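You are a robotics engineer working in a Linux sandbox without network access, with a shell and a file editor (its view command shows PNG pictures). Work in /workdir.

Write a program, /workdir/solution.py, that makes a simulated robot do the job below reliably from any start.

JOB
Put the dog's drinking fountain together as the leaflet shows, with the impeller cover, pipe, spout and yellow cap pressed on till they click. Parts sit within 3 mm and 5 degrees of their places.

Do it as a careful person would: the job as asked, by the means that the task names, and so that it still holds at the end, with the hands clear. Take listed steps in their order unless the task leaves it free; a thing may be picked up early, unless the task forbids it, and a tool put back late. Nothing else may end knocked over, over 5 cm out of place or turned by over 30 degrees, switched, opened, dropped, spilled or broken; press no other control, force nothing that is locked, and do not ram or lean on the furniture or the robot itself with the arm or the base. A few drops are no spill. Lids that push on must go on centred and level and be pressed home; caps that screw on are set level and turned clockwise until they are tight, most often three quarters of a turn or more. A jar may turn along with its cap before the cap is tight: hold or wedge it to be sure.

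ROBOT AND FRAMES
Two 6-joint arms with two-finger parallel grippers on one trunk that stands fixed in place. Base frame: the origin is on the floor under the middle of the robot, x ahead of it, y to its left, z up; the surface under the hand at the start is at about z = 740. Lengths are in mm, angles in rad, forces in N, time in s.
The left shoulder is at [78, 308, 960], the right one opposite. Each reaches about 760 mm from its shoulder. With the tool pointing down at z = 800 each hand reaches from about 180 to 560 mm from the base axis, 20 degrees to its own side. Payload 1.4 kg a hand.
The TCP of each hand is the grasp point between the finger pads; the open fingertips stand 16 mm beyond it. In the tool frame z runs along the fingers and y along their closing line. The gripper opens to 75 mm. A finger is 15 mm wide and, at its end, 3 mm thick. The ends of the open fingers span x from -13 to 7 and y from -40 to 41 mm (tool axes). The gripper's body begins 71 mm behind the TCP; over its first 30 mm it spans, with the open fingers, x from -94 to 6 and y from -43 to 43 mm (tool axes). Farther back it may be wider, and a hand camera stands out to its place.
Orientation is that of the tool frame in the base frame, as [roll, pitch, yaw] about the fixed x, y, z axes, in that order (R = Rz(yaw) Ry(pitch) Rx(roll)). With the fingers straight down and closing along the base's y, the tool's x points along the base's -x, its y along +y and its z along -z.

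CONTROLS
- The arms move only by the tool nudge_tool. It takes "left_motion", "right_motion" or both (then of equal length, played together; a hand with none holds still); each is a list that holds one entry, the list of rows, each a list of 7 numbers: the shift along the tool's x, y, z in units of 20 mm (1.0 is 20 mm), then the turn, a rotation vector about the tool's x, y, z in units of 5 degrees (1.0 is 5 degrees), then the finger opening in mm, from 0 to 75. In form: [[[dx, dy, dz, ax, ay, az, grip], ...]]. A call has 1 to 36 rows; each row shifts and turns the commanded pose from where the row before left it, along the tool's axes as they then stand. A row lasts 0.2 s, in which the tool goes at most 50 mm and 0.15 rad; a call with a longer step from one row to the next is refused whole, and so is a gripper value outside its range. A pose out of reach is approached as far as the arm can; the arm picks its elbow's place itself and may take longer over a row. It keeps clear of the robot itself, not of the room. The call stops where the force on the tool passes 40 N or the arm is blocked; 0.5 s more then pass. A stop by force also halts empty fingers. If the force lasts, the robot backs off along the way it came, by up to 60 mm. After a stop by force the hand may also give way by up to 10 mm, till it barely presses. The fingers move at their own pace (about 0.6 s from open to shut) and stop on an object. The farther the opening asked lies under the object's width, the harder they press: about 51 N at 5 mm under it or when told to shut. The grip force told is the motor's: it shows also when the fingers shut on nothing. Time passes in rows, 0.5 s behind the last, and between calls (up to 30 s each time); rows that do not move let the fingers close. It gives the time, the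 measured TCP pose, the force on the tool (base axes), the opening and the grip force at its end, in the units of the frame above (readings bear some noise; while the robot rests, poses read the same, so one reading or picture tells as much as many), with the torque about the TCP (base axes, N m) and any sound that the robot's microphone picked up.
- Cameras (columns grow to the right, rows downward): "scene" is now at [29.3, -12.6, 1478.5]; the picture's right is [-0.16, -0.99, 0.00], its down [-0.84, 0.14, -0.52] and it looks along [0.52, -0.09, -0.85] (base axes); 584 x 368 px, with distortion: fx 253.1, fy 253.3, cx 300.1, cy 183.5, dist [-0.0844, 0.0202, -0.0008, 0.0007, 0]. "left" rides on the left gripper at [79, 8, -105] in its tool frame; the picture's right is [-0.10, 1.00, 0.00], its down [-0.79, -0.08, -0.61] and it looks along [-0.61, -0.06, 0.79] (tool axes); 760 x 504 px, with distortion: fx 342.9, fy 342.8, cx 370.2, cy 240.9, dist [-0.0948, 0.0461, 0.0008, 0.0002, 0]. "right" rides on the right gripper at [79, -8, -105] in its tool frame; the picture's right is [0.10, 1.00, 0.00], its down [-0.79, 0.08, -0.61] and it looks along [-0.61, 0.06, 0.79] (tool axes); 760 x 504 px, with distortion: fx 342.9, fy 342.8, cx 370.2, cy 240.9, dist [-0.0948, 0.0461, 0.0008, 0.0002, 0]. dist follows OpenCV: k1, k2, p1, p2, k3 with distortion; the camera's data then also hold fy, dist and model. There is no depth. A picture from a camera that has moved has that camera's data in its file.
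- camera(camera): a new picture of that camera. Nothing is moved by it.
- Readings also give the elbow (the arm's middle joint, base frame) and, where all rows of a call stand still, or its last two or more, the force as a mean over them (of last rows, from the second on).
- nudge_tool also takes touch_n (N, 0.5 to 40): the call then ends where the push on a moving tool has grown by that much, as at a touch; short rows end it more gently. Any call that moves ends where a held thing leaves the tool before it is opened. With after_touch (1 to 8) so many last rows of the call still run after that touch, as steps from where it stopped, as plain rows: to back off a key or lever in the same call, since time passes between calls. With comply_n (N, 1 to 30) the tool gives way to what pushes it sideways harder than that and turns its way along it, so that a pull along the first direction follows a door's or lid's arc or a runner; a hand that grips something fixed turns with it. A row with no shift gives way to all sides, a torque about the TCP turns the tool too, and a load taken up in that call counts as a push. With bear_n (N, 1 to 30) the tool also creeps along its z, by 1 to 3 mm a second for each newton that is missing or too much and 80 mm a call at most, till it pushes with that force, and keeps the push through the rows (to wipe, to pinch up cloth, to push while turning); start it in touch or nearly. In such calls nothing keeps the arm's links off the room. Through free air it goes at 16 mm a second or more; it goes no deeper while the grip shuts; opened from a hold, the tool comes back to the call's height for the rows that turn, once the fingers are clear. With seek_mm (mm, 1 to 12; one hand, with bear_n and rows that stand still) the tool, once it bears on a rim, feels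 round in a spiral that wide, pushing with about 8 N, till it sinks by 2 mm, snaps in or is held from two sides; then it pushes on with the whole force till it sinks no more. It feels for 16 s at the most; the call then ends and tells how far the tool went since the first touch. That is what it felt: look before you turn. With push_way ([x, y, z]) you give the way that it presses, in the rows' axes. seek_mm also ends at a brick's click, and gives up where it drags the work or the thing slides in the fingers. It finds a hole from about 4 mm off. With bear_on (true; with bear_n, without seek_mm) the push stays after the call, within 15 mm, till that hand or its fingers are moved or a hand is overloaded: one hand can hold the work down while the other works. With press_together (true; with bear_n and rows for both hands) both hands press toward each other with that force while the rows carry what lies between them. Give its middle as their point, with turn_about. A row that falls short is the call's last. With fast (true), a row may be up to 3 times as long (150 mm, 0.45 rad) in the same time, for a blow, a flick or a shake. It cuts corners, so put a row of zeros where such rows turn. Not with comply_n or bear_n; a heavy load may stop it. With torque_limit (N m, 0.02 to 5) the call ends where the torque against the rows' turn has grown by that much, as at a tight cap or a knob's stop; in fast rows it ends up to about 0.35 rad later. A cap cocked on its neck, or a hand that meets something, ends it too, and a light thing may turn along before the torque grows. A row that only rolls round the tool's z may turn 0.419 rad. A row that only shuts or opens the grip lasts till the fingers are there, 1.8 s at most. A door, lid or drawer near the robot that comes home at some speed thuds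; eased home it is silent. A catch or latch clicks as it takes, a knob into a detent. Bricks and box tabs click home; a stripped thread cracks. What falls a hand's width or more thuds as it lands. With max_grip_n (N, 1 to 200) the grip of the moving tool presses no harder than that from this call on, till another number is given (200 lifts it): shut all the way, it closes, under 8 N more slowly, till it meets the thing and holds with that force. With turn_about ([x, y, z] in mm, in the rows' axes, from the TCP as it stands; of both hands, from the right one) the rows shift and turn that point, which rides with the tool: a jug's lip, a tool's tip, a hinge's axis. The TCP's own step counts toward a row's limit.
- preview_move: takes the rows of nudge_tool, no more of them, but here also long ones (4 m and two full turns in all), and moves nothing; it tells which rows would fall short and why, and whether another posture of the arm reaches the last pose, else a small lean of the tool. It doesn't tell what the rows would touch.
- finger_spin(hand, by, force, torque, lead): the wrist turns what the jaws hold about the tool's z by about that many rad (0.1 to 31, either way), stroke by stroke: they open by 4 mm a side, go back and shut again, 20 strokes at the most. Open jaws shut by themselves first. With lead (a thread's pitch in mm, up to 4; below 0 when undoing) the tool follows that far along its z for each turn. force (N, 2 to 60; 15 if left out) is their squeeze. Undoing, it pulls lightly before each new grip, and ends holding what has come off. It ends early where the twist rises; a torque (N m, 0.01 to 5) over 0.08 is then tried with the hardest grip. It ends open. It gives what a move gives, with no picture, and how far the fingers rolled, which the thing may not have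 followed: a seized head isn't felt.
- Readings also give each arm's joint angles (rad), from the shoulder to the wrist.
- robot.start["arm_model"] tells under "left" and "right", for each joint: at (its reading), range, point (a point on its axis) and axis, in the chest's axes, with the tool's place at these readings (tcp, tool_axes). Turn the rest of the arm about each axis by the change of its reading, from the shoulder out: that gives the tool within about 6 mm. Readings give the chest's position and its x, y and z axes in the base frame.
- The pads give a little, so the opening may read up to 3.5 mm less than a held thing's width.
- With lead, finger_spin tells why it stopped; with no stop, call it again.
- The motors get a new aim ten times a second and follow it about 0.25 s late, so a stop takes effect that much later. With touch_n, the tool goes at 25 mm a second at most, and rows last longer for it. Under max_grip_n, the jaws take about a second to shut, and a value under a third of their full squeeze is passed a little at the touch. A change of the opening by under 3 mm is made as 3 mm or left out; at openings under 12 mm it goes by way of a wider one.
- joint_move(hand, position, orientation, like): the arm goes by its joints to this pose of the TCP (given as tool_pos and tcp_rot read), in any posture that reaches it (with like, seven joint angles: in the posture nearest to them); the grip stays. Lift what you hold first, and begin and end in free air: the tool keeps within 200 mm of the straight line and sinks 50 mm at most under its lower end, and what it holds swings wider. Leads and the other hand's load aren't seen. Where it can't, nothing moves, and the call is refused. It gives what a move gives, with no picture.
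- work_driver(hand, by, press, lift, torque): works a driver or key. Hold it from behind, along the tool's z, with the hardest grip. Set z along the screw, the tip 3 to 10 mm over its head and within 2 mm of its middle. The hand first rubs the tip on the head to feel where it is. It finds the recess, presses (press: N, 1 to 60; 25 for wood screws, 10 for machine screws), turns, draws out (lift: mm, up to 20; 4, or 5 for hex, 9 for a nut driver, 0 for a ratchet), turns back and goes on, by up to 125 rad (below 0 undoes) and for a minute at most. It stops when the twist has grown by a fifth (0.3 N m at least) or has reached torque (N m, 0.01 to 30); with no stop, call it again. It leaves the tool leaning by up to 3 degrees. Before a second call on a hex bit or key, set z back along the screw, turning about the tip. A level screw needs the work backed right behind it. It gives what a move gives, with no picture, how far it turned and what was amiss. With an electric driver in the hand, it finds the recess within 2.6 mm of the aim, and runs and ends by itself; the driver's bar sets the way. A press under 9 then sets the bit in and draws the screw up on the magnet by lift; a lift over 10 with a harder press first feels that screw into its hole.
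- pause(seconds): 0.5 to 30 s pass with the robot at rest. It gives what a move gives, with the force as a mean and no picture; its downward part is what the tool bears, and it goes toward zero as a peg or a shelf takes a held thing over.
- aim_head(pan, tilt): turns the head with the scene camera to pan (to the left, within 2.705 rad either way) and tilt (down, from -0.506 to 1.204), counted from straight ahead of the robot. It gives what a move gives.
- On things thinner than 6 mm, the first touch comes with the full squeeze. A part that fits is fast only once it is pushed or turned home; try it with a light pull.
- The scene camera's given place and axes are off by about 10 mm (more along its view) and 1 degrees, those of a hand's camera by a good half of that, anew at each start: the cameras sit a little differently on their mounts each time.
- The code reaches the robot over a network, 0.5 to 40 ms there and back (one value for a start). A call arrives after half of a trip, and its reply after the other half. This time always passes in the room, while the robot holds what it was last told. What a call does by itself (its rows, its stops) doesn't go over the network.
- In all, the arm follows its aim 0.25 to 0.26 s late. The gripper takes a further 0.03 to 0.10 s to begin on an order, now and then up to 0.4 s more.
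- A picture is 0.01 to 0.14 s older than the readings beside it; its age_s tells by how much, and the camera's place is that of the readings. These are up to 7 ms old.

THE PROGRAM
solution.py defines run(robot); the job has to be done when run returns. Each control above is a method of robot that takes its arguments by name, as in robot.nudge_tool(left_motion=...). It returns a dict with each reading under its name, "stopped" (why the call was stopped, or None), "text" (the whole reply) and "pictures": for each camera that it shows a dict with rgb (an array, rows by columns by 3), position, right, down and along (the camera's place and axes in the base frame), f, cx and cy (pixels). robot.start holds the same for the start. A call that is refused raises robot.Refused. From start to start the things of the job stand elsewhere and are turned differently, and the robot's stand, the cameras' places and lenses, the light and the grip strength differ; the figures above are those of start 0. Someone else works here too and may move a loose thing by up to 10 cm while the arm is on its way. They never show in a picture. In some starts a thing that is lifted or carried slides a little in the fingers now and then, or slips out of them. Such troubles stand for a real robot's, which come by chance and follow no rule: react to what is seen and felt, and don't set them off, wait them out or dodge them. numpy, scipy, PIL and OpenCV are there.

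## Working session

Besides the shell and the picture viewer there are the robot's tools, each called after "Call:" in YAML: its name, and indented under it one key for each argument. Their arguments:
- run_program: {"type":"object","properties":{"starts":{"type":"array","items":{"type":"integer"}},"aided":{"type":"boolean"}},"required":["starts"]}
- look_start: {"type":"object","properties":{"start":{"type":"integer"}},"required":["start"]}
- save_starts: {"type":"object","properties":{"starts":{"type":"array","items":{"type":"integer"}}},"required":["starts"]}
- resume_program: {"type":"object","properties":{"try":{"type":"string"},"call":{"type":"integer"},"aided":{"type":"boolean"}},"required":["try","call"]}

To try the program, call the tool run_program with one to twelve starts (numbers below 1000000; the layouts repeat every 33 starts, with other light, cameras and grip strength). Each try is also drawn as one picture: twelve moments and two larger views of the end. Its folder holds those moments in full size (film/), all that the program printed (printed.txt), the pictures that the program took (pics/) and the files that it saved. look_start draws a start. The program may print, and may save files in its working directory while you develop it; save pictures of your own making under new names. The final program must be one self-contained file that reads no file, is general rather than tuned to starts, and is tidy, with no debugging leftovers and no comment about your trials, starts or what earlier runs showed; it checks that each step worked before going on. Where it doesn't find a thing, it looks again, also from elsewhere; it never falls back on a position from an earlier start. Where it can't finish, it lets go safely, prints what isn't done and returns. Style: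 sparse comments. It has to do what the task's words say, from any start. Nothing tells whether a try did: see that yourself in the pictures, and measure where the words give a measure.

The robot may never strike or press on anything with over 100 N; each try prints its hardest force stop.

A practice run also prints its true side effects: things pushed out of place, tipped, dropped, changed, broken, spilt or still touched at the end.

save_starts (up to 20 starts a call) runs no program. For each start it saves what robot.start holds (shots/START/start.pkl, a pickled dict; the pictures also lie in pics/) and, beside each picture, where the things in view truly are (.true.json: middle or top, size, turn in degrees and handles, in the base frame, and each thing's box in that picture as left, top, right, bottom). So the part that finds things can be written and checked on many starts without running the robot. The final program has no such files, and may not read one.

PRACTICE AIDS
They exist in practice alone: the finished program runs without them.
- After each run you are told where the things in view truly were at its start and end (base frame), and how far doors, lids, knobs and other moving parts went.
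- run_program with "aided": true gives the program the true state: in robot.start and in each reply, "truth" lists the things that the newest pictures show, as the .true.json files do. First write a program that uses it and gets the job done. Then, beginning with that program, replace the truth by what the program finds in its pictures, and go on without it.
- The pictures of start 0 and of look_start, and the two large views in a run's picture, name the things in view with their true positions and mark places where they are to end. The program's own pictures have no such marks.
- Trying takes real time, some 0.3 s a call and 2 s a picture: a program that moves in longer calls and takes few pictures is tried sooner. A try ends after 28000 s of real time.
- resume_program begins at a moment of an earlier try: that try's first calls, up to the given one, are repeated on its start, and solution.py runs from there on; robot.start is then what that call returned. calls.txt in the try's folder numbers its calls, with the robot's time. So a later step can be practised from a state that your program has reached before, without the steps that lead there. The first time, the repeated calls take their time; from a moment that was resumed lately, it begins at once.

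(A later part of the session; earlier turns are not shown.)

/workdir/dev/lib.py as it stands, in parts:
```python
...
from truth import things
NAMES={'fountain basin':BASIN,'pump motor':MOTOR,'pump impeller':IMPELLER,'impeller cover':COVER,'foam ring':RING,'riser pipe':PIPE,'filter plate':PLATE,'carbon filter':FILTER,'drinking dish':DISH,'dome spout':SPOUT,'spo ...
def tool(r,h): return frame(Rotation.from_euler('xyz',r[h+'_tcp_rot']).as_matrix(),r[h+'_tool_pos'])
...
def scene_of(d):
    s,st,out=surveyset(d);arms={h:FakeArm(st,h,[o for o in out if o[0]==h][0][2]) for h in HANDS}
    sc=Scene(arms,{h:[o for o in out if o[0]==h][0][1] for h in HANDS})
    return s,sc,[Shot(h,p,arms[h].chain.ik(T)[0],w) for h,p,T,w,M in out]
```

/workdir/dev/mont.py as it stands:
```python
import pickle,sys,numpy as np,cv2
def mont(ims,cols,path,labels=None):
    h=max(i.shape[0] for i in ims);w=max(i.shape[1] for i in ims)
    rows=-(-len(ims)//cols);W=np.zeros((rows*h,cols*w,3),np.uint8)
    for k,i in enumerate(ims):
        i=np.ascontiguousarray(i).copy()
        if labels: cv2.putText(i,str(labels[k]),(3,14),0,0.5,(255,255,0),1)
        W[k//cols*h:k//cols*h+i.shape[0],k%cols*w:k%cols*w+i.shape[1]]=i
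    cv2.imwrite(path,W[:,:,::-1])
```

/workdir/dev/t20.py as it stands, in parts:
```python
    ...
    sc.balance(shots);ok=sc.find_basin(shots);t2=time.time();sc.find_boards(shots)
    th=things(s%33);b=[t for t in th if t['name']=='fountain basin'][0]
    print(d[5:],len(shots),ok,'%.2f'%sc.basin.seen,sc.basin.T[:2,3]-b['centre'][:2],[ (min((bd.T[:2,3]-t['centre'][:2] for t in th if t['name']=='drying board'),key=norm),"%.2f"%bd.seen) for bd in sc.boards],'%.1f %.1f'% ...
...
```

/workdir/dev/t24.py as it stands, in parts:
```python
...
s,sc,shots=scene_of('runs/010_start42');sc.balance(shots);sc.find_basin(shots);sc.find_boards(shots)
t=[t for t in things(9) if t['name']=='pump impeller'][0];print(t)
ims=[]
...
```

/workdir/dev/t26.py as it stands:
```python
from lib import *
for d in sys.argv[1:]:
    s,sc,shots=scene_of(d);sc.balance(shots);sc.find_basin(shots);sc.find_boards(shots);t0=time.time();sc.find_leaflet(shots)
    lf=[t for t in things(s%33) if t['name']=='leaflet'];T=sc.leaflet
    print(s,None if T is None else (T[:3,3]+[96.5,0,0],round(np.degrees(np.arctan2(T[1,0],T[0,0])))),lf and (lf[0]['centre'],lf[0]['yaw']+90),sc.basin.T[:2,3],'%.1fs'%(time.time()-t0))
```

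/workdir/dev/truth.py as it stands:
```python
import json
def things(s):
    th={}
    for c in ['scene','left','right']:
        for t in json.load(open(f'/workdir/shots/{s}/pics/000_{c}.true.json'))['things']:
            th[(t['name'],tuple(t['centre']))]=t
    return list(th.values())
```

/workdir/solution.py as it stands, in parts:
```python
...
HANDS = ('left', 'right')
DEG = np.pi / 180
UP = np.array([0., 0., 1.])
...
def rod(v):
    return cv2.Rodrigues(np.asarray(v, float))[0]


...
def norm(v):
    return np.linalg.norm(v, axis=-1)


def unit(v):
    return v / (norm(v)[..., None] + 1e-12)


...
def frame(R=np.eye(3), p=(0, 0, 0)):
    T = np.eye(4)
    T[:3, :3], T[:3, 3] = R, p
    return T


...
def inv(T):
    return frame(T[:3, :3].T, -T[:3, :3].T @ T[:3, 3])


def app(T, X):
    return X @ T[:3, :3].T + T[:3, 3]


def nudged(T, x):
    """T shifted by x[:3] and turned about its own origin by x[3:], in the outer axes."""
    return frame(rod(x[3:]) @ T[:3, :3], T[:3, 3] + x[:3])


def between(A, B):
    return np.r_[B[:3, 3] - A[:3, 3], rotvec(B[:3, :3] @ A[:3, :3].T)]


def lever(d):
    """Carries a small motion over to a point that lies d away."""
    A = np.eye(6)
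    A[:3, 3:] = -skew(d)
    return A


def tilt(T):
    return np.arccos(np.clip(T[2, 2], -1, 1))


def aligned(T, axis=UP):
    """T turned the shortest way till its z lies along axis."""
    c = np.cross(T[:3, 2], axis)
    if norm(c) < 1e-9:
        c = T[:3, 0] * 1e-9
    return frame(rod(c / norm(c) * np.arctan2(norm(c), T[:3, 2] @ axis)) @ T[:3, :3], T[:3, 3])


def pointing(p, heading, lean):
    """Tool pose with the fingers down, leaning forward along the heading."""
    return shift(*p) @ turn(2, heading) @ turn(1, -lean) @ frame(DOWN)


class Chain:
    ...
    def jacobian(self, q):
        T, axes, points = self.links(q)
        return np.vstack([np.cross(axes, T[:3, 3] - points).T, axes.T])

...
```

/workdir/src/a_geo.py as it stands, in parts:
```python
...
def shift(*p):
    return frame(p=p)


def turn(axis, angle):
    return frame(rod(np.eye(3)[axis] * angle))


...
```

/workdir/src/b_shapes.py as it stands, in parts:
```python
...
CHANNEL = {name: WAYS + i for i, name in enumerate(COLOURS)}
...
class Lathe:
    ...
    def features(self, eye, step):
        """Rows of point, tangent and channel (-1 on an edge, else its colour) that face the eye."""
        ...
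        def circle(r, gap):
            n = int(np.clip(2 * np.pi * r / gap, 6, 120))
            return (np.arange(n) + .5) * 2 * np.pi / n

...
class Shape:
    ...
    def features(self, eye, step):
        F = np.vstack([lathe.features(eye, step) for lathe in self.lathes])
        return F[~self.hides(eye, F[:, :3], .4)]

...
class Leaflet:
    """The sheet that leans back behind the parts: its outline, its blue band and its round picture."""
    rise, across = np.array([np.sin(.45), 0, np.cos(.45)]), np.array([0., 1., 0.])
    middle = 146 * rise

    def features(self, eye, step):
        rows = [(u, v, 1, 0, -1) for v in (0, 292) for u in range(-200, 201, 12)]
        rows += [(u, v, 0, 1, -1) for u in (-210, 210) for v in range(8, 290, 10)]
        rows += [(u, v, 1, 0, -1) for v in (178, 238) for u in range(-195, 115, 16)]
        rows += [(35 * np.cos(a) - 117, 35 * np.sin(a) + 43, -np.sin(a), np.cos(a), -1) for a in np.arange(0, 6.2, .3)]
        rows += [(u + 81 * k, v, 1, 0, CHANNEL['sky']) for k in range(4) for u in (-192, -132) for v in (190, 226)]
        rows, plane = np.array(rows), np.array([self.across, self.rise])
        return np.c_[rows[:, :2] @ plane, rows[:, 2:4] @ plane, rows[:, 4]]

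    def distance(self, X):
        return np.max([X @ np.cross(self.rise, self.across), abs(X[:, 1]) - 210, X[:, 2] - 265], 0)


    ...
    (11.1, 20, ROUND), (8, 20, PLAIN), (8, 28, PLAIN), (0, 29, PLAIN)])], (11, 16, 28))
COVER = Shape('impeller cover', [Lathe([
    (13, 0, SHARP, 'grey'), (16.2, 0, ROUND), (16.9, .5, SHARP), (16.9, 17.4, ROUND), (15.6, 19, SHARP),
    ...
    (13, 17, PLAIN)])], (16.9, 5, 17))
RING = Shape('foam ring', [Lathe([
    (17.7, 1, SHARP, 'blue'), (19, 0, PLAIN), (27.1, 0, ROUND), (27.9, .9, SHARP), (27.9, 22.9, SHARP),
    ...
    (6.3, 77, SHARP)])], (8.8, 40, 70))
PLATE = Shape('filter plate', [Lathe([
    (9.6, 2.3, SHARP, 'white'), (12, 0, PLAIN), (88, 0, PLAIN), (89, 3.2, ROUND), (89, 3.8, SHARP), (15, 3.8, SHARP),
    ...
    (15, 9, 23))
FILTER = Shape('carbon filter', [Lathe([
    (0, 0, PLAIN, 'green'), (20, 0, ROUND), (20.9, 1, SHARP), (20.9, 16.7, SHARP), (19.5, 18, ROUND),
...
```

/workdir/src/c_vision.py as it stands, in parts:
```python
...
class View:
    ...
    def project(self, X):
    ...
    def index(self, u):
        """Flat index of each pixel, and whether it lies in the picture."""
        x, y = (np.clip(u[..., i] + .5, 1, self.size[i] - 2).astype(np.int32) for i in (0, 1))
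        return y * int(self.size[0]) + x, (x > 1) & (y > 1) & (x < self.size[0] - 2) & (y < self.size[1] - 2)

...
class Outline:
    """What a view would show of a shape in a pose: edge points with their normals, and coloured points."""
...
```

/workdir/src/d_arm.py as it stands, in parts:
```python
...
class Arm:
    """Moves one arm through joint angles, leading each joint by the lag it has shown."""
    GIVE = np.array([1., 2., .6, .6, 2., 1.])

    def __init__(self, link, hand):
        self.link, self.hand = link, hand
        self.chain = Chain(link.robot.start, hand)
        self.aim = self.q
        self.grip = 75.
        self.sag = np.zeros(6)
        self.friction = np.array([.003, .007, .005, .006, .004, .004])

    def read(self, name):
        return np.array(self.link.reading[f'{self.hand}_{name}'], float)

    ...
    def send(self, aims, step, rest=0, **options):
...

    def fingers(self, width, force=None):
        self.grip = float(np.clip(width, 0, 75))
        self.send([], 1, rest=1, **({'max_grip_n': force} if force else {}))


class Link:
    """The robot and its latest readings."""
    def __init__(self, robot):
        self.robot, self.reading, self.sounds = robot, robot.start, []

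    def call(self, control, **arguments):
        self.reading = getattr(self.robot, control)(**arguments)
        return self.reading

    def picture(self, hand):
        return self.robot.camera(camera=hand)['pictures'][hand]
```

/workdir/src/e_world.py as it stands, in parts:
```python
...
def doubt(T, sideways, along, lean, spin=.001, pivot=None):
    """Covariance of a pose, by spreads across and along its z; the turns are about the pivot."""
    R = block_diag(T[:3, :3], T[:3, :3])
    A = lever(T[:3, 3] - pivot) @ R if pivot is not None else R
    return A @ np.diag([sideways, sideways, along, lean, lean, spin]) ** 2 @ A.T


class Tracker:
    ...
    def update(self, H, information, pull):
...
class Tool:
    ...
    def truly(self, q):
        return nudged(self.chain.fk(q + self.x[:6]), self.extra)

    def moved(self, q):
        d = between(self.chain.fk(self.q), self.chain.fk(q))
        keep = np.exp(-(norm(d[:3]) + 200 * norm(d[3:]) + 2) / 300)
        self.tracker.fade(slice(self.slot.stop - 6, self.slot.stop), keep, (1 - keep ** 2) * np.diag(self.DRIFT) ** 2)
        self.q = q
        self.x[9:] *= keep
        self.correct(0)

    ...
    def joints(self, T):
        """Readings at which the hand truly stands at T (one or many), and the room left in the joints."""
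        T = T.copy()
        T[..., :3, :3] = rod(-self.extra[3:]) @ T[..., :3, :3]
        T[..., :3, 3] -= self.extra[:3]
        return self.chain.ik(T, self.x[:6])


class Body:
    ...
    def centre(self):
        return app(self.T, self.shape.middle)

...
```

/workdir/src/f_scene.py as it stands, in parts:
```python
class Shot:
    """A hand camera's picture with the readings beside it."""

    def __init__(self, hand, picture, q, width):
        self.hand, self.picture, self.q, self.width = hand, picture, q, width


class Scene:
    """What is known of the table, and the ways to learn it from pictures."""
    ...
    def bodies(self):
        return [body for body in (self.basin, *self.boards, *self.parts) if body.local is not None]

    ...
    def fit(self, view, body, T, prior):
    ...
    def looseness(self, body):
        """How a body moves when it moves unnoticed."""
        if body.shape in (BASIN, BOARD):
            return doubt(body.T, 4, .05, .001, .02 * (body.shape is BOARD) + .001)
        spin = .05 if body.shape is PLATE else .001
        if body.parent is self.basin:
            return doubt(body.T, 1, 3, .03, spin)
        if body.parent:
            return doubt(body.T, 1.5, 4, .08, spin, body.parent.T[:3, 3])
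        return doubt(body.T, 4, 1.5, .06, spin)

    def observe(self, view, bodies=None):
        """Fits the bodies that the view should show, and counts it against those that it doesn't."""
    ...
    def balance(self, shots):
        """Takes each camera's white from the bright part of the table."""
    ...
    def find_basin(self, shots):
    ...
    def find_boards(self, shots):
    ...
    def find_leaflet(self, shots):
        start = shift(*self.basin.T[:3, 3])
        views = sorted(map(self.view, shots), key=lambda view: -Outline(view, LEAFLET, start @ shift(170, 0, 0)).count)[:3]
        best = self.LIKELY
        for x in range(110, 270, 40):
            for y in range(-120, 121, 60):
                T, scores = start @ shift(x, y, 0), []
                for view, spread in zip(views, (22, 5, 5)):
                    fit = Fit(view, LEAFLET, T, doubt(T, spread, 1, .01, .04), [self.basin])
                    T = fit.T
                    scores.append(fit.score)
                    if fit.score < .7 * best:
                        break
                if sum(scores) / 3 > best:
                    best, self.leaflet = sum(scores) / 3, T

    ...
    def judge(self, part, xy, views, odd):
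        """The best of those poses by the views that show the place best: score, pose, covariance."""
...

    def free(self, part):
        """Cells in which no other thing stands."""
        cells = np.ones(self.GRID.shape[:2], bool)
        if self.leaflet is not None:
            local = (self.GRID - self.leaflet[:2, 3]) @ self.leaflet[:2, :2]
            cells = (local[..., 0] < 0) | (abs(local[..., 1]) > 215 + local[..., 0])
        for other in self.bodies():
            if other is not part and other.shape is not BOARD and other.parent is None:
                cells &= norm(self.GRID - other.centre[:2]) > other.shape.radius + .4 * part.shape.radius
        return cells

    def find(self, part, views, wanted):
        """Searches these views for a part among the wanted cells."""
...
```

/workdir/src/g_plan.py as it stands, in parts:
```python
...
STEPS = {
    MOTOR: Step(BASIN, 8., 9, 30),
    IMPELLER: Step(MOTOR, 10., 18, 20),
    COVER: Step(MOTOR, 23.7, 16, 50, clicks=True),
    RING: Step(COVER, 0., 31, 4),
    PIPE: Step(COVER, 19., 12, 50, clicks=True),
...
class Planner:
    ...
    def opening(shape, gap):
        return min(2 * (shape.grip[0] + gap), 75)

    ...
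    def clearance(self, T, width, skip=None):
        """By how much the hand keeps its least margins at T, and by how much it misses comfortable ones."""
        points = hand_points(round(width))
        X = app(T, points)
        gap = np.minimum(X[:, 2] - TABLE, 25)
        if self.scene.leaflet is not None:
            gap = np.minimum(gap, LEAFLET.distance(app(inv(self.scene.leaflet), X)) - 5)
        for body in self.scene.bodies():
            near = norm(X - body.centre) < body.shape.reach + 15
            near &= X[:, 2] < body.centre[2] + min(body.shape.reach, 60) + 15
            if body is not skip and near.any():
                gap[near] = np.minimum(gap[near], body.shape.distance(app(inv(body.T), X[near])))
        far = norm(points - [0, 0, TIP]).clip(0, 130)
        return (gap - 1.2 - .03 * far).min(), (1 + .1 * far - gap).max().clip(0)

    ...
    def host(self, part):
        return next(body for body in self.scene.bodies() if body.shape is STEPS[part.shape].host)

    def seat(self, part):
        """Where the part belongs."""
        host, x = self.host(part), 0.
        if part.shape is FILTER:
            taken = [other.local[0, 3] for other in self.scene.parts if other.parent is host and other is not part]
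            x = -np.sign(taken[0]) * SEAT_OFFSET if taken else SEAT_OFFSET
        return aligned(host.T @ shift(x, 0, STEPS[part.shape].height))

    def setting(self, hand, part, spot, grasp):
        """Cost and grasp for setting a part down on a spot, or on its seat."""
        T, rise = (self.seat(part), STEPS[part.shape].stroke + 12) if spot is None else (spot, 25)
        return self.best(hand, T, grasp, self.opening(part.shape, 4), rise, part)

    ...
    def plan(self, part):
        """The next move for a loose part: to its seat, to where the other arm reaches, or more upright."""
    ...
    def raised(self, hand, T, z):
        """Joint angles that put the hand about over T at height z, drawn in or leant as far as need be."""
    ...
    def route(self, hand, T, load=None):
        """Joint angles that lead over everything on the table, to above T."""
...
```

```bash
cd /workdir; cat > dev/t27.py <<'E'
from lib import *
ims=[]
for d in ('runs/011_start40','runs/011_start52'):
    s,sc,shots=scene_of(d);sc.balance(shots);sc.find_basin(shots);sc.find_boards(shots)
    lf=[t for t in things(s%33) if t['name']=='leaflet'][0];T=shift(*lf['centre'][:2],740)@turn(2,(lf['yaw']+90)*DEG)@shift(-96.5,0,0)
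    vs=sorted(map(sc.view,shots),key=lambda v:-Outline(v,LEAFLET,T).count)[:2]
    for v in vs:
        f=Fit(v,LEAFLET,T,doubt(T,4,1,.01,.02),[sc.basin]);print(f.count,f.support,f.colour,f.moved)
        uu,vv=np.meshgrid(np.arange(240,-240,-1.),np.arange(330,-20,-1.));X=app(T,uu[...,None]*LEAFLET.across+vv[...,None]*LEAFLET.rise)
        im=cv2.remap(v.rgb,v.project(X).astype(np.float32),None,cv2.INTER_LINEAR)
        for r in LEAFLET.features(0,0):cv2.circle(im,(int(240-r[1]),int(330-r[:3]@LEAFLET.rise)),1,(255,0,0) if r[6]<0 else (0,255,0),-1)
        ims.append(im)
mont(ims,2,'out/a.png')
E
python3 dev/t27.py
```

```text
112 0.508502420629368 0.15436720142602495 [ 1.04 -1.07  0.74  0.01  0.01  0.  ]
99 0.5003474013546554 0.1477124183006536 [ 8.22 -5.49  0.16 -0.01  0.01  0.01]
104 0.5294525298790999 0.22549019607843138 [ 5.29 -5.65  0.12 -0.01 -0.    0.03]
106 0.4621292615896406 0.22081447963800904 [ 4.73 -1.03  0.97 -0.    0.   -0.01]
```

View /workdir/out/a.png

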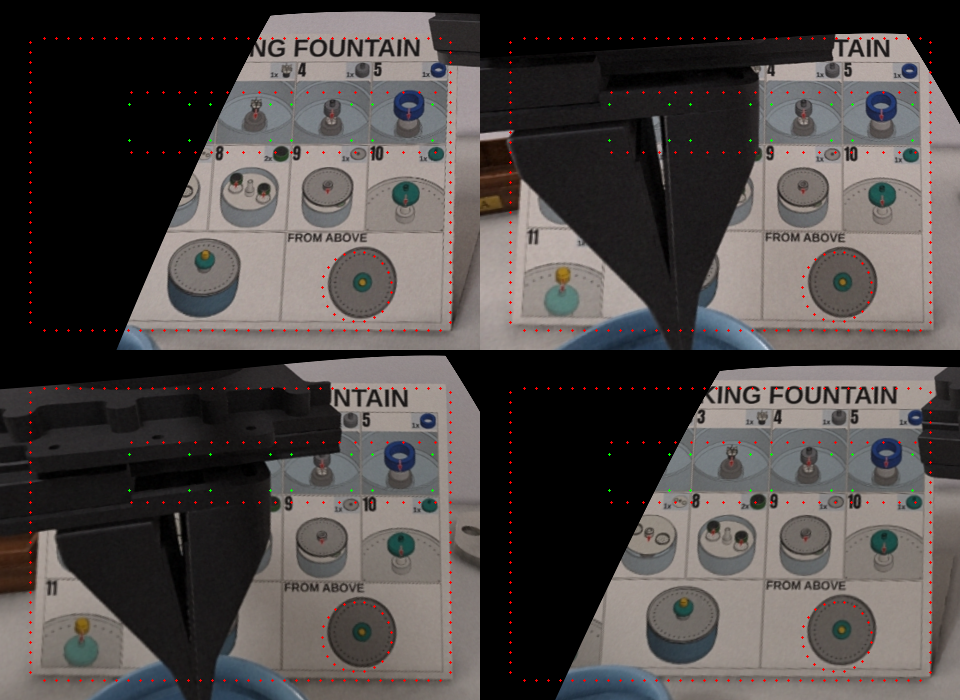

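```bash
cd /workdir; python3 - <<'E'
p='/workdir/src/b_shapes.py';s=open(p).read()
a=s.index("        rows = [(u, v, 1, 0, -1) for v in (0, 292)");b=s.index("        rows, plane =")
s=s[:a]+'''        rows = [(u, v, 1, 0, -1) for v in (3, 294) for u in range(-200, 201, 12)]
        rows += [(u, v, 0, 1, -1) for u in (-210, 210) for v in range(8, 290, 10)]
        rows += [(u, v, 1, 0, -1) for v in (183, 246) for u in range(-195, 115, 16)]
        for a in np.arange(0, 6.2, .3):
            for r, channel in ((35, -1), (22, CHANNEL['grey'])):
                rows.append((r * np.cos(a) - 120, r * np.sin(a) + 46, -np.sin(a), np.cos(a), channel))
'''+s[b:]
s=s.replace("its blue band","its dark band")
open(p,'w').write(s)
E
export OMP_NUM_THREADS=1 OPENBLAS_NUM_THREADS=1; python3 dev/t27.py; ls -d runs/01[01]_* | xargs -P2 -n8 python3 dev/t26.py | sort -n
```

```text
113 0.5493386171018637 0.8819794584500467 [ 2.67 -2.83  3.03  0.    0.   -0.03]
97 0.5667226860269798 0.8608776844070962 [ 2.84 -2.29 -0.34 -0.02  0.02 -0.01]
109 0.621924983740899 0.9551820728291317 [ 5.53 -1.81  4.38 -0.01 -0.01 -0.04]
101 0.5663558248794411 0.9781512605042016 [ 2.66 -1.21 -0.3  -0.02  0.02 -0.01]
33 (array([ 791.47, -201.65,  744.09]), 5) [] [ 507.1  -131.53] 0.9s
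35 (array([729.79, -78.43, 739.68]), 0) [] [404.25 -82.58] 0.7s
37 (array([730.45,  16.25, 742.11]), 5) [] [486.06  31.9 ] 0.9s
37 (array([735.74,  15.59, 741.39]), 2) [] [488.97  30.29] 0.7s
40 (array([676.96, -92.4 , 741.87]), -1) ([679.0, -85.0, 873.0], 0.0) [441.05 -65.69] 0.7s
41 (array([ 724.28, -134.47,  739.39]), 3) [] [ 437.26 -145.62] 1.0s
41 (array([ 726.12, -137.22,  741.49]), 1) [] [ 437.45 -147.04] 0.8s
42 (array([ 714.77, -170.7 ,  745.54]), -5) [] [ 403.67 -128.71] 0.9s
42 (array([ 715.07, -177.38,  742.8 ]), -7) [] [ 404.88 -130.57] 0.7s
44 (array([ 680.5 , -164.11,  743.23]), 1) ([685.0, -163.0, 873.0], -1.0) [ 464.25 -138.49] 0.8s
47 (array([799.53, -70.08, 744.  ]), -5) [] [555.26 -76.66] 0.8s
48 (array([ 835.05, -179.66,  740.74]), 1) [] [ 510.38 -201.28] 0.8s
49 (array([658.77, -17.83, 743.85]), -3) ([655.0, -9.0, 873.0], 0.0) [360.54 -26.71] 0.8s
52 (array([ 694.79, -101.17,  743.07]), 0) ([694.0, -93.0, 873.0], 2.0) [453.13 -81.79] 0.8s
54 (array([782.35, -92.19, 740.93]), -3) [] [528.85 -77.84] 0.8s
65 (array([792.16, -83.98, 741.04]), 5) [] [ 456.31 -110.83] 0.7s
```

```bash
cd /workdir; ls runs/008* runs/009*; cat dev/e4.py | head -60; sed -n 1,12p runs/009_start17/printed.txt | cut -c1-250; grep -n "sound" -r runs/00*/printed.txt | head -3
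```

```text
runs/008_start17:
calls.txt
film
film.png
log.pkl
pics
printed.txt
solution.py

runs/009_start17:
calls.txt
film
film.png
pics
printed.txt
rec.pkl
solution.py
def run(robot):
    b=Bot2(robot);h='right';rng=np.random.default_rng(0);k=b.kin[h];rec=[]
    def note(tag):
        rec.append((tag,b.cmd[h],{k:v for k,v in b.r.items() if k not in('pictures','truth')}))
    p=np.array([420,-60,880.]);R=orient(0.6,0.2)
    b.to(h,p,R);note('go')
    for i in range(70):
        s=rng.choice([0.5,1,2,4,10]);b.to(h,p+rng.normal(size=3)*s,rod(rng.normal(size=3)*s*0.003)@R,nmin=rng.choice([1,3]));note('r')
    for rep in range(3):
        b.to(h,p+[0,0,30],R,nmin=3);note('up')
        for i in range(8): b.to(h,p+[0,0,26-4*i],R,nmin=2);note('dn')
    b.to(h,[420,-300,880],orient(0,0.1),g=0)
    b.to(h,[420,-300,785]);note('pre')
    def show(t):
        r=b.r;print(t,r['time_s'],r[h+'_tool_pos'],np.degrees(r[h+'_tcp_rot']),r[h+'_ft_force'],r['stopped'],[ (k,v) for k,v in r.items() if not k.startswith(('left_','right','chest','head')) and k not in('text','pictures','truth','time_s','stopped')])
    show('pre')
    b.rel(h,[0,0,-30],n=10,touch_n=5);show('touch5')
    b.rel(h,[0,0,0],n=3);show('still')
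    for i in range(8):
        b.rel(h,[0,0,-3],n=1,hold=3);show('push')
    b.rel(h,[0,0,10],n=2,hold=3);show('up10')
    b.rel(h,[0,0,10],n=2,hold=3);show('up10')
    b.rel(h,[0,0,10],n=2,hold=3);show('up10')
    b.rel(h,[0,0,-30],n=10,touch_n=3);show('touch3')
    b.rel(h,[0,0,0],n=15,bear_n=10,push_way=[0,0,1]);show('bear10')
    b.rel(h,[0,0,0],n=3);show('still')
    b.rel(h,[0,0,0],n=15,bear_n=28);show('bear28')
    b.rel(h,[0,0,0],n=3);show('still')
    b.rel(h,[0,0,0],n=15,bear_n=28,comply_n=2);show('bear28 comply')
    b.rel(h,[0,0,0],n=3);show('still')
    b.rel(h,[0,0,10],n=2,hold=3);show('up10')
    b.rel(h,[0,0,-30],n=10,touch_n=25);show('touch25')
    b.rel(h,[0,0,0],n=3);show('still')
    b.rel(h,[0,0,30],n=2,hold=3);show('up30')
    pickle.dump((robot.start,rec),open('rec.pkl','wb'))
pre 99.6 [421.7, -300.4, 786.9] [-179.97    6.02  179.91] [-0.4, 0.2, 2.0] None []
touch5 102.1 [421.2, -300.2, 764.5] [-179.91    5.9  -179.97] [-0.3, 0.8, 0.6] stopped in row 10 (right hand): the force on the tool changed by as much as was asked; the commanded pose now lies on the row's line, as far along as the tool got [('stopp
still 103.2 [421.2, -300.2, 764.4] [-179.91    5.9  -179.97] [1.0, -0.7, 1.7] None []
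push 104.5 [421.2, -300.1, 764.3] [-179.91    5.9  -179.97] [0.6, -0.4, 2.1] None []
push 105.8 [421.2, -300.0, 764.2] [-179.91    5.9  -179.97] [1.2, -0.2, 3.1] None []
push 107.2 [421.2, -300.0, 764.1] [-179.91    6.02 -179.97] [1.1, -0.7, 5.9] None []
push 108.5 [421.2, -299.9, 764.0] [-179.91    6.02 -179.97] [-0.4, 0.9, 6.4] None []
push 109.8 [421.2, -300.0, 763.9] [-179.91    6.02 -179.97] [-0.8, -0.6, 9.5] None []
push 111.1 [421.2, -299.9, 763.7] [-179.91    6.02 -179.97] [-0.7, -0.6, 10.8] None []
push 112.4 [421.2, -300.1, 763.6] [-179.91    6.02 -179.97] [-2.0, -0.4, 11.9] None []
push 113.7 [421.3, -300.3, 763.4] [-179.91    6.02 -179.97] [-2.1, -0.1, 13.7] None []
up10 115.2 [421.4, -299.9, 764.2] [-179.91    6.02 -179.97] [-0.2, 0.3, 8.0] None []
```

```bash
cd /workdir; python3 - <<'E'
p='/workdir/src/f_scene.py';s=open(p).read()
s=s.replace("best, self.leaflet = sum(scores) / 3, T","best, self.leaflet = sum(scores) / 3, aligned(shift(0, 0, TABLE - T[2, 3]) @ T)")
s=s.replace("if body.parent is self.basin:","if isinstance(body.parent, Body):")
open(p,'w').write(s)
p='/workdir/src/g_plan.py';s=open(p).read()
s=s.replace("X)) - 5)","X)) - 9)");open(p,'w').write(s)
p='/workdir/src/d_arm.py';s=open(p).read()
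s=s.replace('''    GIVE = np.array([1., 2., .6, .6, 2., 1.])
''','''    GIVE = np.array([1., 2., .6, .6, 2., 1.])
    STIFFNESS = np.array([80., 80., 80., 40., 40., 40.]) * 1000
''').replace('''    def fingers(self''','''    def push(self, q, force):
        """Leans the aim so that the tool, held at q, pushes with this force."""
        self.send([q + self.sag + force @ self.chain.jacobian(q)[:3] / self.STIFFNESS], 9)

    def relax(self):
        self.send([self.q + self.sag], 20)

    def fingers(self''').replace('''        self.reading = getattr(self.robot, control)(**arguments)
''','''        self.reading = getattr(self.robot, control)(**arguments)
        self.clicks += 'click' in self.reading['text']
''').replace("self.sounds = robot, robot.start, []","self.clicks = robot, robot.start, 0")
open(p,'w').write(s)
E
cat > src/h_job.py <<'E'


# ---------------------------------------------------------------- the job

class Trouble(Exception):
    pass


class Job:
    VIEWPOINTS = {'right': [(260, -160, 5), (400, -110, 5), (460, -400, 5), (270, -430, 5)],
                  'left': [(270, 130, 5), (400, 50, 12), (460, 230, 5), (270, 330, 5)]}

    def __init__(self, robot):
        self.link = Link(robot)
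        self.arms = {hand: Arm(self.link, hand) for hand in HANDS}
        self.scene = Scene(self.arms, robot.start['pictures'])
        self.planner = Planner(self.scene)
        self.shots = [Shot(hand, robot.start['pictures'][hand], arm.q, arm.width) for hand, arm in self.arms.items()]
        self.hand, self.load = None, None

    @property
    def arm(self):
        return self.arms[self.hand]

    @property
    def tool(self):
        return self.scene.tools[self.hand]

    def follow(self, path, step=40., free=True):
        try:
            self.arm.move(path, step, free)
        finally:
            self.tool.moved(self.arm.q)

    def slide(self, T, step=20., free=True):
        """Takes the hand straight to T."""
        d = between(self.tool.T, T)
        n = int(norm(d[:3]) / 20) + 1
        q, room = self.tool.joints(np.array([nudged(self.tool.T, d * (i + 1) / n) for i in range(n)]))
        if room.min() < -.04:
            raise Trouble('out of reach')
        self.follow(list(q), step, free)

    def travel(self, T):
        self.follow(self.planner.route(self.hand, T, self.load))

    def viewpoint(self, x, y, lean):
        away = np.array([x, y]) - self.arm.chain.base
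        return pointing([x, y, TABLE + 245], .6 * np.arctan2(away[1], away[0]), lean * DEG)

    def withdraw(self):
        self.travel(self.viewpoint(250, np.sign(self.arm.chain.base[1]) * 420, 5))

    def use(self, hand):
        if self.hand not in (None, hand):
            self.withdraw()
        self.hand = hand

    def shoot(self):
        return Shot(self.hand, self.link.picture(self.hand), self.arm.q, self.arm.width)

    def look(self):
        view = self.scene.view(self.shoot())
        self.scene.observe(view)
        return view

    def survey(self):
        scene = self.scene
        for self.hand, points in self.VIEWPOINTS.items():
            self.arm.grip = 0.
            for point in points:
                self.follow([self.planner.raised(self.hand, self.viewpoint(*point), TABLE + 245)])
                self.shots.append(self.shoot())
        scene.balance(self.shots)
        if not scene.find_basin(self.shots):
            raise Trouble('the basin is not to be seen')
        scene.find_boards(self.shots)
        scene.find_leaflet(self.shots)
        scene.survey(self.shots, scene.parts)
        for hand, arm in self.arms.items():
            scene.tools[hand].moved(arm.q)

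    def inspect(self, part):
        """Looks at a loose part from near by, and makes sure how it rests."""
        view = self.look()
        self.scene.settle(part, view)

    def pick(self, part):
        """Takes a loose part up; returns the move that it is for."""
        for _ in range(5):
            move = self.planner.plan(part)
            if not move.hand:
                raise Trouble('no way to take it')
            self.use(move.hand)
            self.arm.grip = self.planner.opening(part.shape, 6)
            before = part.T @ move.grasp
            self.travel(before)
            self.inspect(part)
            if norm(between(before, part.T @ move.grasp)[:3]) < 12:
                again = self.planner.plan(part)
                if again.hand == move.hand:
                    move = again
                    break
        else:
            raise Trouble('it does not keep still')
        way = part.T[:3, 2] if tilt(part.T) < 40 * DEG else UP
        rise = min(part.shape.height - part.shape.grip[1] + 8, 35)
        if norm(between(before, part.T @ move.grasp)[3:]) > .3:
            self.travel(part.T @ move.grasp)
        self.slide(shift(*way * rise) @ part.T @ move.grasp, 30)
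        for _ in range(3):
            self.look()
            if part.missed:
                raise Trouble('it is gone')
            miss = between(self.tool.T, part.T @ move.grasp)
            if norm(miss[:3]) < 1.3:
                break
            self.slide(part.T @ move.grasp, 14, False)
        self.arm.fingers(0, STEPS[part.shape].force)
        self.take(part)
        self.slide(shift(0, 0, 22) @ self.tool.T, 12)
        self.check_load()
        return move

    def take(self, part):
        """Notes the part as held: the pads have centred it and set its axis square to the closing line."""
        T = inv(self.tool.T) @ part.T
        band = UP * np.mean(part.shape.grip[1:])
        at = app(T, band) * [1, 0, 1]
        T = aligned(T, unit(T[:3, 2] * [1, 0, 1]))
        T = self.tool.T @ shift(*at - app(T, band)) @ T
        A = lever(T[:3, 3] - app(T, band)) @ block_diag(*[self.tool.T[:3, :3]] * 2)
        prior = A @ np.diag([.8, .3, .8, .01, .025, .01]) ** 2 @ A.T
        part.put(T, prior + doubt(T, 0, 0, 0, .04 * (part.shape is PLATE)), self.tool)
        self.load = part

    def check_load(self):
        self.look()
        if self.arm.width < 2 * self.load.shape.grip[0] - 12 or self.load.missed:
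            raise Trouble('it slipped from the fingers')

    def release(self, parent, prior):
        part = self.load
        self.arm.relax()
        self.arm.fingers(self.planner.opening(part.shape, 4))
        self.tool.moved(self.arm.q)
        part.put(part.T, prior, parent)
        self.load = None

    def hover(self, goal, height, tries):
        """Brings the load to this height over its goal, looking and correcting."""
        for k in range(tries):
            self.slide(goal(height), 25 if k == 0 else 10)
            self.check_load()
            miss = between(self.load.T, goal(height) @ self.load.local)
            if norm(miss[:2]) < .6 and norm(miss[3:5]) < .02:
                break

    def goal(self, spot):
        """The hand's pose, by height, that brings the load over a spot or over its seat."""
        part = self.load
        grasp = self.planner.setting(self.hand, part, spot, inv(part.local))[1]
        if grasp is None:
            raise Trouble('no way to set it down')
        spin = grasp @ part.local

        def pose(height):
            return shift(0, 0, height) @ (self.planner.seat(part) if spot is None else spot) @ spin @ inv(part.local)
        return pose

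    def park(self, spot):
        part, goal = self.load, self.goal(spot)
        self.travel(goal(25))
        self.hover(goal, 14, 1)
        self.slide(goal(-2.5), 6, False)
        self.release(None, doubt(part.T, 1.5, 1.5, .02, .02))
        self.slide(shift(0, 0, part.shape.height - part.shape.grip[1] + 6) @ self.tool.T, 14)
        self.look()

    def gap(self, part):
        return between(self.planner.seat(part), part.T)[2]

    def press(self):
        """Pushes the load down, harder and harder, till it clicks."""
        q, heard = self.arm.q, self.link.clicks
        for force in (8, 13, 18, 23, 28, 33):
            self.arm.push(q, -force * UP)
            if self.link.clicks > heard:
                return True
        return False

    def install(self):
        part, goal = self.load, self.goal(None)
        step = STEPS[part.shape]
        if part.shape.radius > 50:
            side = self.tool.T[:2, 3] - goal(0)[:2, 3]
            self.travel(shift(0, 110 * np.sign(side[1]), 0) @ goal(step.stroke + 12))
            self.check_load()
        self.travel(goal(step.stroke + 12))
        self.check_load()
        heard = self.link.clicks
        self.hover(goal, step.stroke + 4, 4)
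        self.slide(goal(-2.5), 6, False)
        if step.clicks and self.link.clicks == heard:
            self.press()
        self.release(self.planner.host(part), doubt(part.T, 1, 1.5, .02, .02))
        self.look()
        self.slide(shift(0, 0, part.shape.height - part.shape.grip[1] + 6) @ self.tool.T, 14)
        self.look()

    def assemble(self, part):
        while not isinstance(part.parent, Body):
            move = self.pick(part)
            if move.spot is None:
                self.install()
            else:
                self.park(move.spot)

    def run(self):
        self.survey()
        for part in self.scene.parts:
            self.assemble(part)
        self.withdraw()


def run(robot):
    Job(robot).run()
E
python3 - <<'E'
p='/workdir/src/f_scene.py';s=open(p).read()
s=s.replace('''    def free(self, part):''','''    def settle(self, part, view):
        """Decides by a near view how a loose part rests; searches round about if it has been moved."""
        xy, tracked = part.centre[:2], 0 if part.missed else part.seen
        score, T, prior = max((self.judge(part, xy, [view], odd) for odd in (False, True)), key=lambda found: found[0])
        if max(score, tracked) < self.SURE:
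            self.find(part, [view], norm(self.GRID - xy) < 140)
        elif part.missed or score > tracked + .02 and T[:3, 2] @ part.T[:3, 2] < np.cos(8 * DEG):
            part.put(T, prior)
        else:
            return
        if part.local is not None:
            self.observe(view, [part])

    def free(self, part):''');open(p,'w').write(s)
E
cat > dev/z_debug.py <<'E'


# ================================================================ DEV ONLY
import pickle as _pk, time as _tm, traceback as _tb, sys as _sys, os as _os
cv2.setNumThreads(1)
np.set_printoptions(suppress=True, precision=1, linewidth=220)
_LOG = []; _OUT = [None]; _JOB = [None]
_N = {'fountain basin': BASIN, 'pump motor': MOTOR, 'pump impeller': IMPELLER, 'impeller cover': COVER, 'foam ring': RING, 'riser pipe': PIPE, 'filter plate': PLATE, 'carbon filter': FILTER, 'drinking dish': DISH, 'dome spout': SPOUT, 'spout cap': CAP}
def _say(*a):
    print(*a, file=_OUT[0], flush=True)
class _Rec:
    def __init__(s, robot):
        s.robot = robot; s.start = robot.start; s.Refused = robot.Refused; s.n = 0; s.truth = None
        _LOG.append(('start', {}, s.strip(robot.start)))
    def strip(s, r):
        r = dict(r); r['pictures'] = {k: {a: b for a, b in v.items() if a != 'rgb'} for k, v in (r.get('pictures') or {}).items()}; return r
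    def __getattr__(s, name):
        def f(**kw):
            s.n += 1
            try: r = getattr(s.robot, name)(**kw)
            except s.Refused as e: _say('  REFUSED', e); raise
            j = _JOB[0]; e = s.strip(r)
            if j: e['_aim'] = {h: a.aim.copy() for h, a in j.arms.items()}; e['_sag'] = {h: a.sag.copy() for h, a in j.arms.items()}
            _LOG.append((name, kw, e)); s.truth = r.get('truth')
            odd = {k: v for k, v in r.items() if not k.startswith(('left', 'right', 'chest', 'head')) and k not in ('text', 'pictures', 'truth', 'time_s') and v}
            if odd: _say('  #%d' % s.n, odd)
            return r
        return f
def _wrap(cls, name, after=None, before=None):
    f = getattr(cls, name)
    def g(self, *a, **k):
        if before: before(self, *a)
        r = f(self, *a, **k)
        if after: after(self, r, *a)
        return r
    setattr(cls, name, g)
def _now(): return '#%d t%.0f' % (_JOB[0].link.robot.n, _JOB[0].link.reading['time_s'])
def _true(body):
    th = _JOB[0].link.robot.truth
    th = th.get('things', []) if isinstance(th, dict) else th or []
    c = [t for t in th if _N.get(t['name']) is body.shape]
    return min(c, key=lambda t: norm(body.centre - t['centre'])) if c else None
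def _desc(b):
    if b.local is None: return b.shape.name + ' none'
    t = _true(b)
    return '%s %s t%.1f s%.2f%s' % (b.shape.name.split()[-1], b.centre, tilt(b.T) / DEG, b.seen, ' MISS%d' % b.missed if b.missed else '') + (' true%s t%d' % (t['centre'] - b.centre, t['tilt']) if t else '')
_CUR = [None]; _ABS = []
_wrap(Body, 'absorb', lambda s, r, fit, *a: _ABS.append('%s%.0f%s' % (s.shape.name.split()[-1][:3], 100 * fit.score, '!%d' % r if r > 16 else '')))
def _looked(s, v):
    p = _CUR[0]; o = _desc(p) if p is not None else ''
    if p is not None and p.local is not None and p.parent is not None and norm(p.centre[:2] - s.scene.basin.T[:2, 3]) < 70:
        h = s.planner.host(p); o += ' seat%s' % between(s.planner.seat(p), p.T)[:3]
        a, b = _true(p), _true(h)
        if a and b: o += ' relerr%s' % (np.array(a['centre']) - b['centre'] - p.centre + h.centre)
    _say('  look', _now(), 'w%.1f' % s.arm.width, o, '|', ' '.join(_ABS), *['-' + b.shape.name.split()[-1][:3] for b in s.scene.bodies() if b.missed]); _ABS.clear()
_wrap(Job, 'look', _looked, lambda s: _ABS.clear())
_wrap(Job, 'assemble', None, lambda s, p: (_CUR.__setitem__(0, p), _say('==', p.shape.name, _now())))
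_wrap(Job, 'survey', lambda s, r: _say('survey', _now(), 'cpu %.0f' % _tm.process_time(), '; '.join(_desc(b) for b in [s.scene.basin] + s.scene.parts), [t.x[:6] / DEG for t in s.scene.tools.values()]))
_wrap(Planner, 'plan', lambda s, m, p: _say(' plan', m.hand, 'cost %.1f' % m.cost, m.hand and 'lean %.0f' % np.degrees(np.arccos(-m.grasp[2, 2])), 'seat' if m.spot is None else m.spot[:3, 3]))
_wrap(Scene, 'find', lambda s, r, p, *a: _CUR[0] is not None and _say(' find', _desc(p)))
_wrap(Scene, 'settle', lambda s, r, p, *a: _say(' settle', _desc(p)))
def _state(s):
    T = s.tool.truly(s.arm.q); p = s.load
    return '%s F%s' % (_now(), s.arm.read('ft_force')) + (' w%.1f off%s tilt%.1f' % (s.arm.width, between(s.planner.seat(p), T @ p.local)[:3], tilt(T @ p.local) / DEG) if p is not None and norm(p.centre[:2] - s.scene.basin.T[:2, 3]) < 70 else '')
_wrap(Job, 'slide', lambda s, r, T, step=0, free=True: free or _say('  slid', _state(s), 'miss', between(T, s.tool.T)[:3]))
_wrap(Arm, 'push', lambda s, r, q, f: _say('  push', f, _state(_JOB[0])))
_wrap(Arm, 'relax', lambda s, r: _say('  relax', _state(_JOB[0])))
_wrap(Job, '__init__', None, lambda s, *a: None)
_init = Job.__init__
def _init2(s, robot): _init(s, robot); _JOB[0] = s
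Job.__init__ = _init2
_run = run
def run(robot):
    _OUT[0] = open(getattr(robot, 'logname', 'log.txt'), 'w')
    try: _run(_Rec(robot))
    except Exception as e:
        _say(_tb.format_exc()); print('ERR', repr(e)[:100], _CUR[0] and _CUR[0].shape.name)
    finally:
        if not hasattr(robot, 'logname'): _pk.dump(_LOG, open('calls.pkl', 'wb'))
        _say('end cpu %.0f' % _tm.process_time(), _JOB[0] and _now())
E
cat > dev/build.sh <<'E'
#!/bin/bash
# build.sh [final]
cd /workdir; cat src/[a-z]_*.py > solution.py; [ "$1" = final ] || cat dev/z_debug.py $EXTRA >> solution.py; python3 -m py_compile solution.py && wc -l solution.py
E
chmod +x dev/build.sh; dev/build.sh; python3 -c "import pyflakes" 2>&1; python3 -c "import pycodestyle" 2>&1
```

```text
1632 solution.py
Traceback (most recent call last):
  File "<string>", line 1, in <module>
    import pyflakes
ModuleNotFoundError: No module named 'pyflakes'
Traceback (most recent call last):
  File "<string>", line 1, in <module>
    import pycodestyle
ModuleNotFoundError: No module named 'pycodestyle'
```

```bash
cd /workdir
cat > dev/mock.py <<'E'
# crude offline smoke test: perfect arms, survey pictures replayed from a run
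import sys;sys.path.insert(0,'/workdir/dev')
import lib,pickle,numpy as np
from lib import *
ns={};exec(compile(open('/workdir/solution.py').read(),'solution.py','exec'),ns)
L=pickle.load(open('/workdir/runs/010_start33/log.pkl','rb'))
class R:
    class Refused(Exception):pass
    logname='/workdir/out/mock.txt'
    def __init__(s):s.start=L['start'];s.r={k:v for k,v in s.start.items() if k!='pictures'};s.k=0
    def nudge_tool(s,**kw):
        for h in HANDS:
            if h+'_motion' in kw:
                T=tool(s.r,h)
                for row in kw[h+'_motion'][0]:
                    assert norm(np.array(row[:3]))*20<=50 and norm(np.array(row[3:6]))*5*DEG<=.15
                    T=T@frame(rod(np.array(row[3:6])*5*DEG),np.array(row[:3])*20)
                s.r=dict(s.r);s.r[h+'_tool_pos']=T[:3,3];s.r[h+'_tcp_rot']=Rotation.from_matrix(T[:3,:3]).as_euler('xyz');s.r[h+'_width']=row[6]
                if s.k<8:s.r.update(L['log'][s.k]['r'])
        s.r['stopped']=None;s.r['text']='';return s.r
    def camera(s,camera):
        s.k+=1;return {'pictures':{camera:L['log'][min(s.k-1,7)]['pic']}}
ns['run'](R());print(open('/workdir/out/mock.txt').read())
E
python3 dev/mock.py | cut -c1-260
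```

```text
ERR Trouble('it is gone') motor
  #1 {'arm_model': {'left': {'at': [-0.43075, 0.09617, 0.0, 1.69192, 1.33745, 1.59226, -0.42377], 'range': [[-2.58309, 3.01942], [-1.53589, 2.05949], [0.0, 0.0], [0.03491, 3.05433], [-1.53589, 1.53589], [0.03491, 3.10669], [-2.05949, 2.05949]], 'point': [[60.0
  #3 {'arm_model': {'left': {'at': [-0.43075, 0.09617, 0.0, 1.69192, 1.33745, 1.59226, -0.42377], 'range': [[-2.58309, 3.01942], [-1.53589, 2.05949], [0.0, 0.0], [0.03491, 3.05433], [-1.53589, 1.53589], [0.03491, 3.10669], [-2.05949, 2.05949]], 'point': [[60.0
  #5 {'arm_model': {'left': {'at': [-0.43075, 0.09617, 0.0, 1.69192, 1.33745, 1.59226, -0.42377], 'range': [[-2.58309, 3.01942], [-1.53589, 2.05949], [0.0, 0.0], [0.03491, 3.05433], [-1.53589, 1.53589], [0.03491, 3.10669], [-2.05949, 2.05949]], 'point': [[60.0
  #7 {'arm_model': {'left': {'at': [-0.43075, 0.09617, 0.0, 1.69192, 1.33745, 1.59226, -0.42377], 'range': [[-2.58309, 3.01942], [-1.53589, 2.05949], [0.0, 0.0], [0.03491, 3.05433], [-1.53589, 1.53589], [0.03491, 3.10669], [-2.05949, 2.05949]], 'point': [[60.0
  #9 {'arm_model': {'left': {'at': [-0.43075, 0.09617, 0.0, 1.69192, 1.33745, 1.59226, -0.42377], 'range': [[-2.58309, 3.01942], [-1.53589, 2.05949], [0.0, 0.0], [0.03491, 3.05433], [-1.53589, 1.53589], [0.03491, 3.10669], [-2.05949, 2.05949]], 'point': [[60.0
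  #11 {'arm_model': {'left': {'at': [-0.43075, 0.09617, 0.0, 1.69192, 1.33745, 1.59226, -0.42377], 'range': [[-2.58309, 3.01942], [-1.53589, 2.05949], [0.0, 0.0], [0.03491, 3.05433], [-1.53589, 1.53589], [0.03491, 3.10669], [-2.05949, 2.05949]], 'point': [[60.
  #13 {'arm_model': {'left': {'at': [-0.43075, 0.09617, 0.0, 1.69192, 1.33745, 1.59226, -0.42377], 'range': [[-2.58309, 3.01942], [-1.53589, 2.05949], [0.0, 0.0], [0.03491, 3.05433], [-1.53589, 1.53589], [0.03491, 3.10669], [-2.05949, 2.05949]], 'point': [[60.
  #15 {'arm_model': {'left': {'at': [-0.43075, 0.09617, 0.0, 1.69192, 1.33745, 1.59226, -0.42377], 'range': [[-2.58309, 3.01942], [-1.53589, 2.05949], [0.0, 0.0], [0.03491, 3.05433], [-1.53589, 1.53589], [0.03491, 3.10669], [-2.05949, 2.05949]], 'point': [[60.
survey #16 t14 cpu 43 basin [ 506.5 -131.7  786. ] t0.0 s0.52; motor [378.   74.7 762.2] t0.8 s0.54; impeller [375.5 178.2 763.4] t0.9 s0.58; cover [530.   45.6 763.8] t1.1 s0.60; ring [ 431.2 -374.2  761.1] t0.4 s0.79; pipe [594.8  44.5 787.5] t0.2 s0.48; pla
== motor #16 t14
 plan right cost 0.4 lean 14 seat
  #17 {'arm_model': {'left': {'at': [-0.43075, 0.09617, 0.0, 1.69192, 1.33745, 1.59226, -0.42377], 'range': [[-2.58309, 3.01942], [-1.53589, 2.05949], [0.0, 0.0], [0.03491, 3.05433], [-1.53589, 1.53589], [0.03491, 3.10669], [-2.05949, 2.05949]], 'point': [[60.
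  #18 {'arm_model': {'left': {'at': [-0.43075, 0.09617, 0.0, 1.69192, 1.33745, 1.59226, -0.42377], 'range': [[-2.58309, 3.01942], [-1.53589, 2.05949], [0.0, 0.0], [0.03491, 3.05433], [-1.53589, 1.53589], [0.03491, 3.10669], [-2.05949, 2.05949]], 'point': [[60.
  look #19 t14 w53.6 motor [378.   74.7 762.2] t0.8 s0.54 |  -cov
 settle motor [378.   74.7 762.2] t0.8 s0.54
 plan right cost 0.4 lean 14 seat
  #20 {'arm_model': {'left': {'at': [-0.43075, 0.09617, 0.0, 1.69192, 1.33745, 1.59226, -0.42377], 'range': [[-2.58309, 3.01942], [-1.53589, 2.05949], [0.0, 0.0], [0.03491, 3.05433], [-1.53589, 1.53589], [0.03491, 3.10669], [-2.05949, 2.05949]], 'point': [[60.
  look #21 t14 w53.6 motor [378.   74.7 762.2] t0.8 s0.54 MISS1 |  -mot -cov
Traceback (most recent call last):
  File "solution.py", line 1627, in run
    try: _run(_Rec(robot))
         ~~~~^^^^^^^^^^^^^
  File "solution.py", line 1552, in run
    Job(robot).run()
    ~~~~~~~~~~~~~~^^
  File "solution.py", line 1547, in run
    self.assemble(part)
    ~~~~~~~~~~~~~^^^^^^
  File "solution.py", line 1585, in g
    r = f(self, *a, **k)
  File "solution.py", line 1538, in assemble
    move = self.pick(part)
  File "solution.py", line 1439, in pick
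    raise Trouble('it is gone')
Trouble: it is gone

end cpu 44 #21 t14
```

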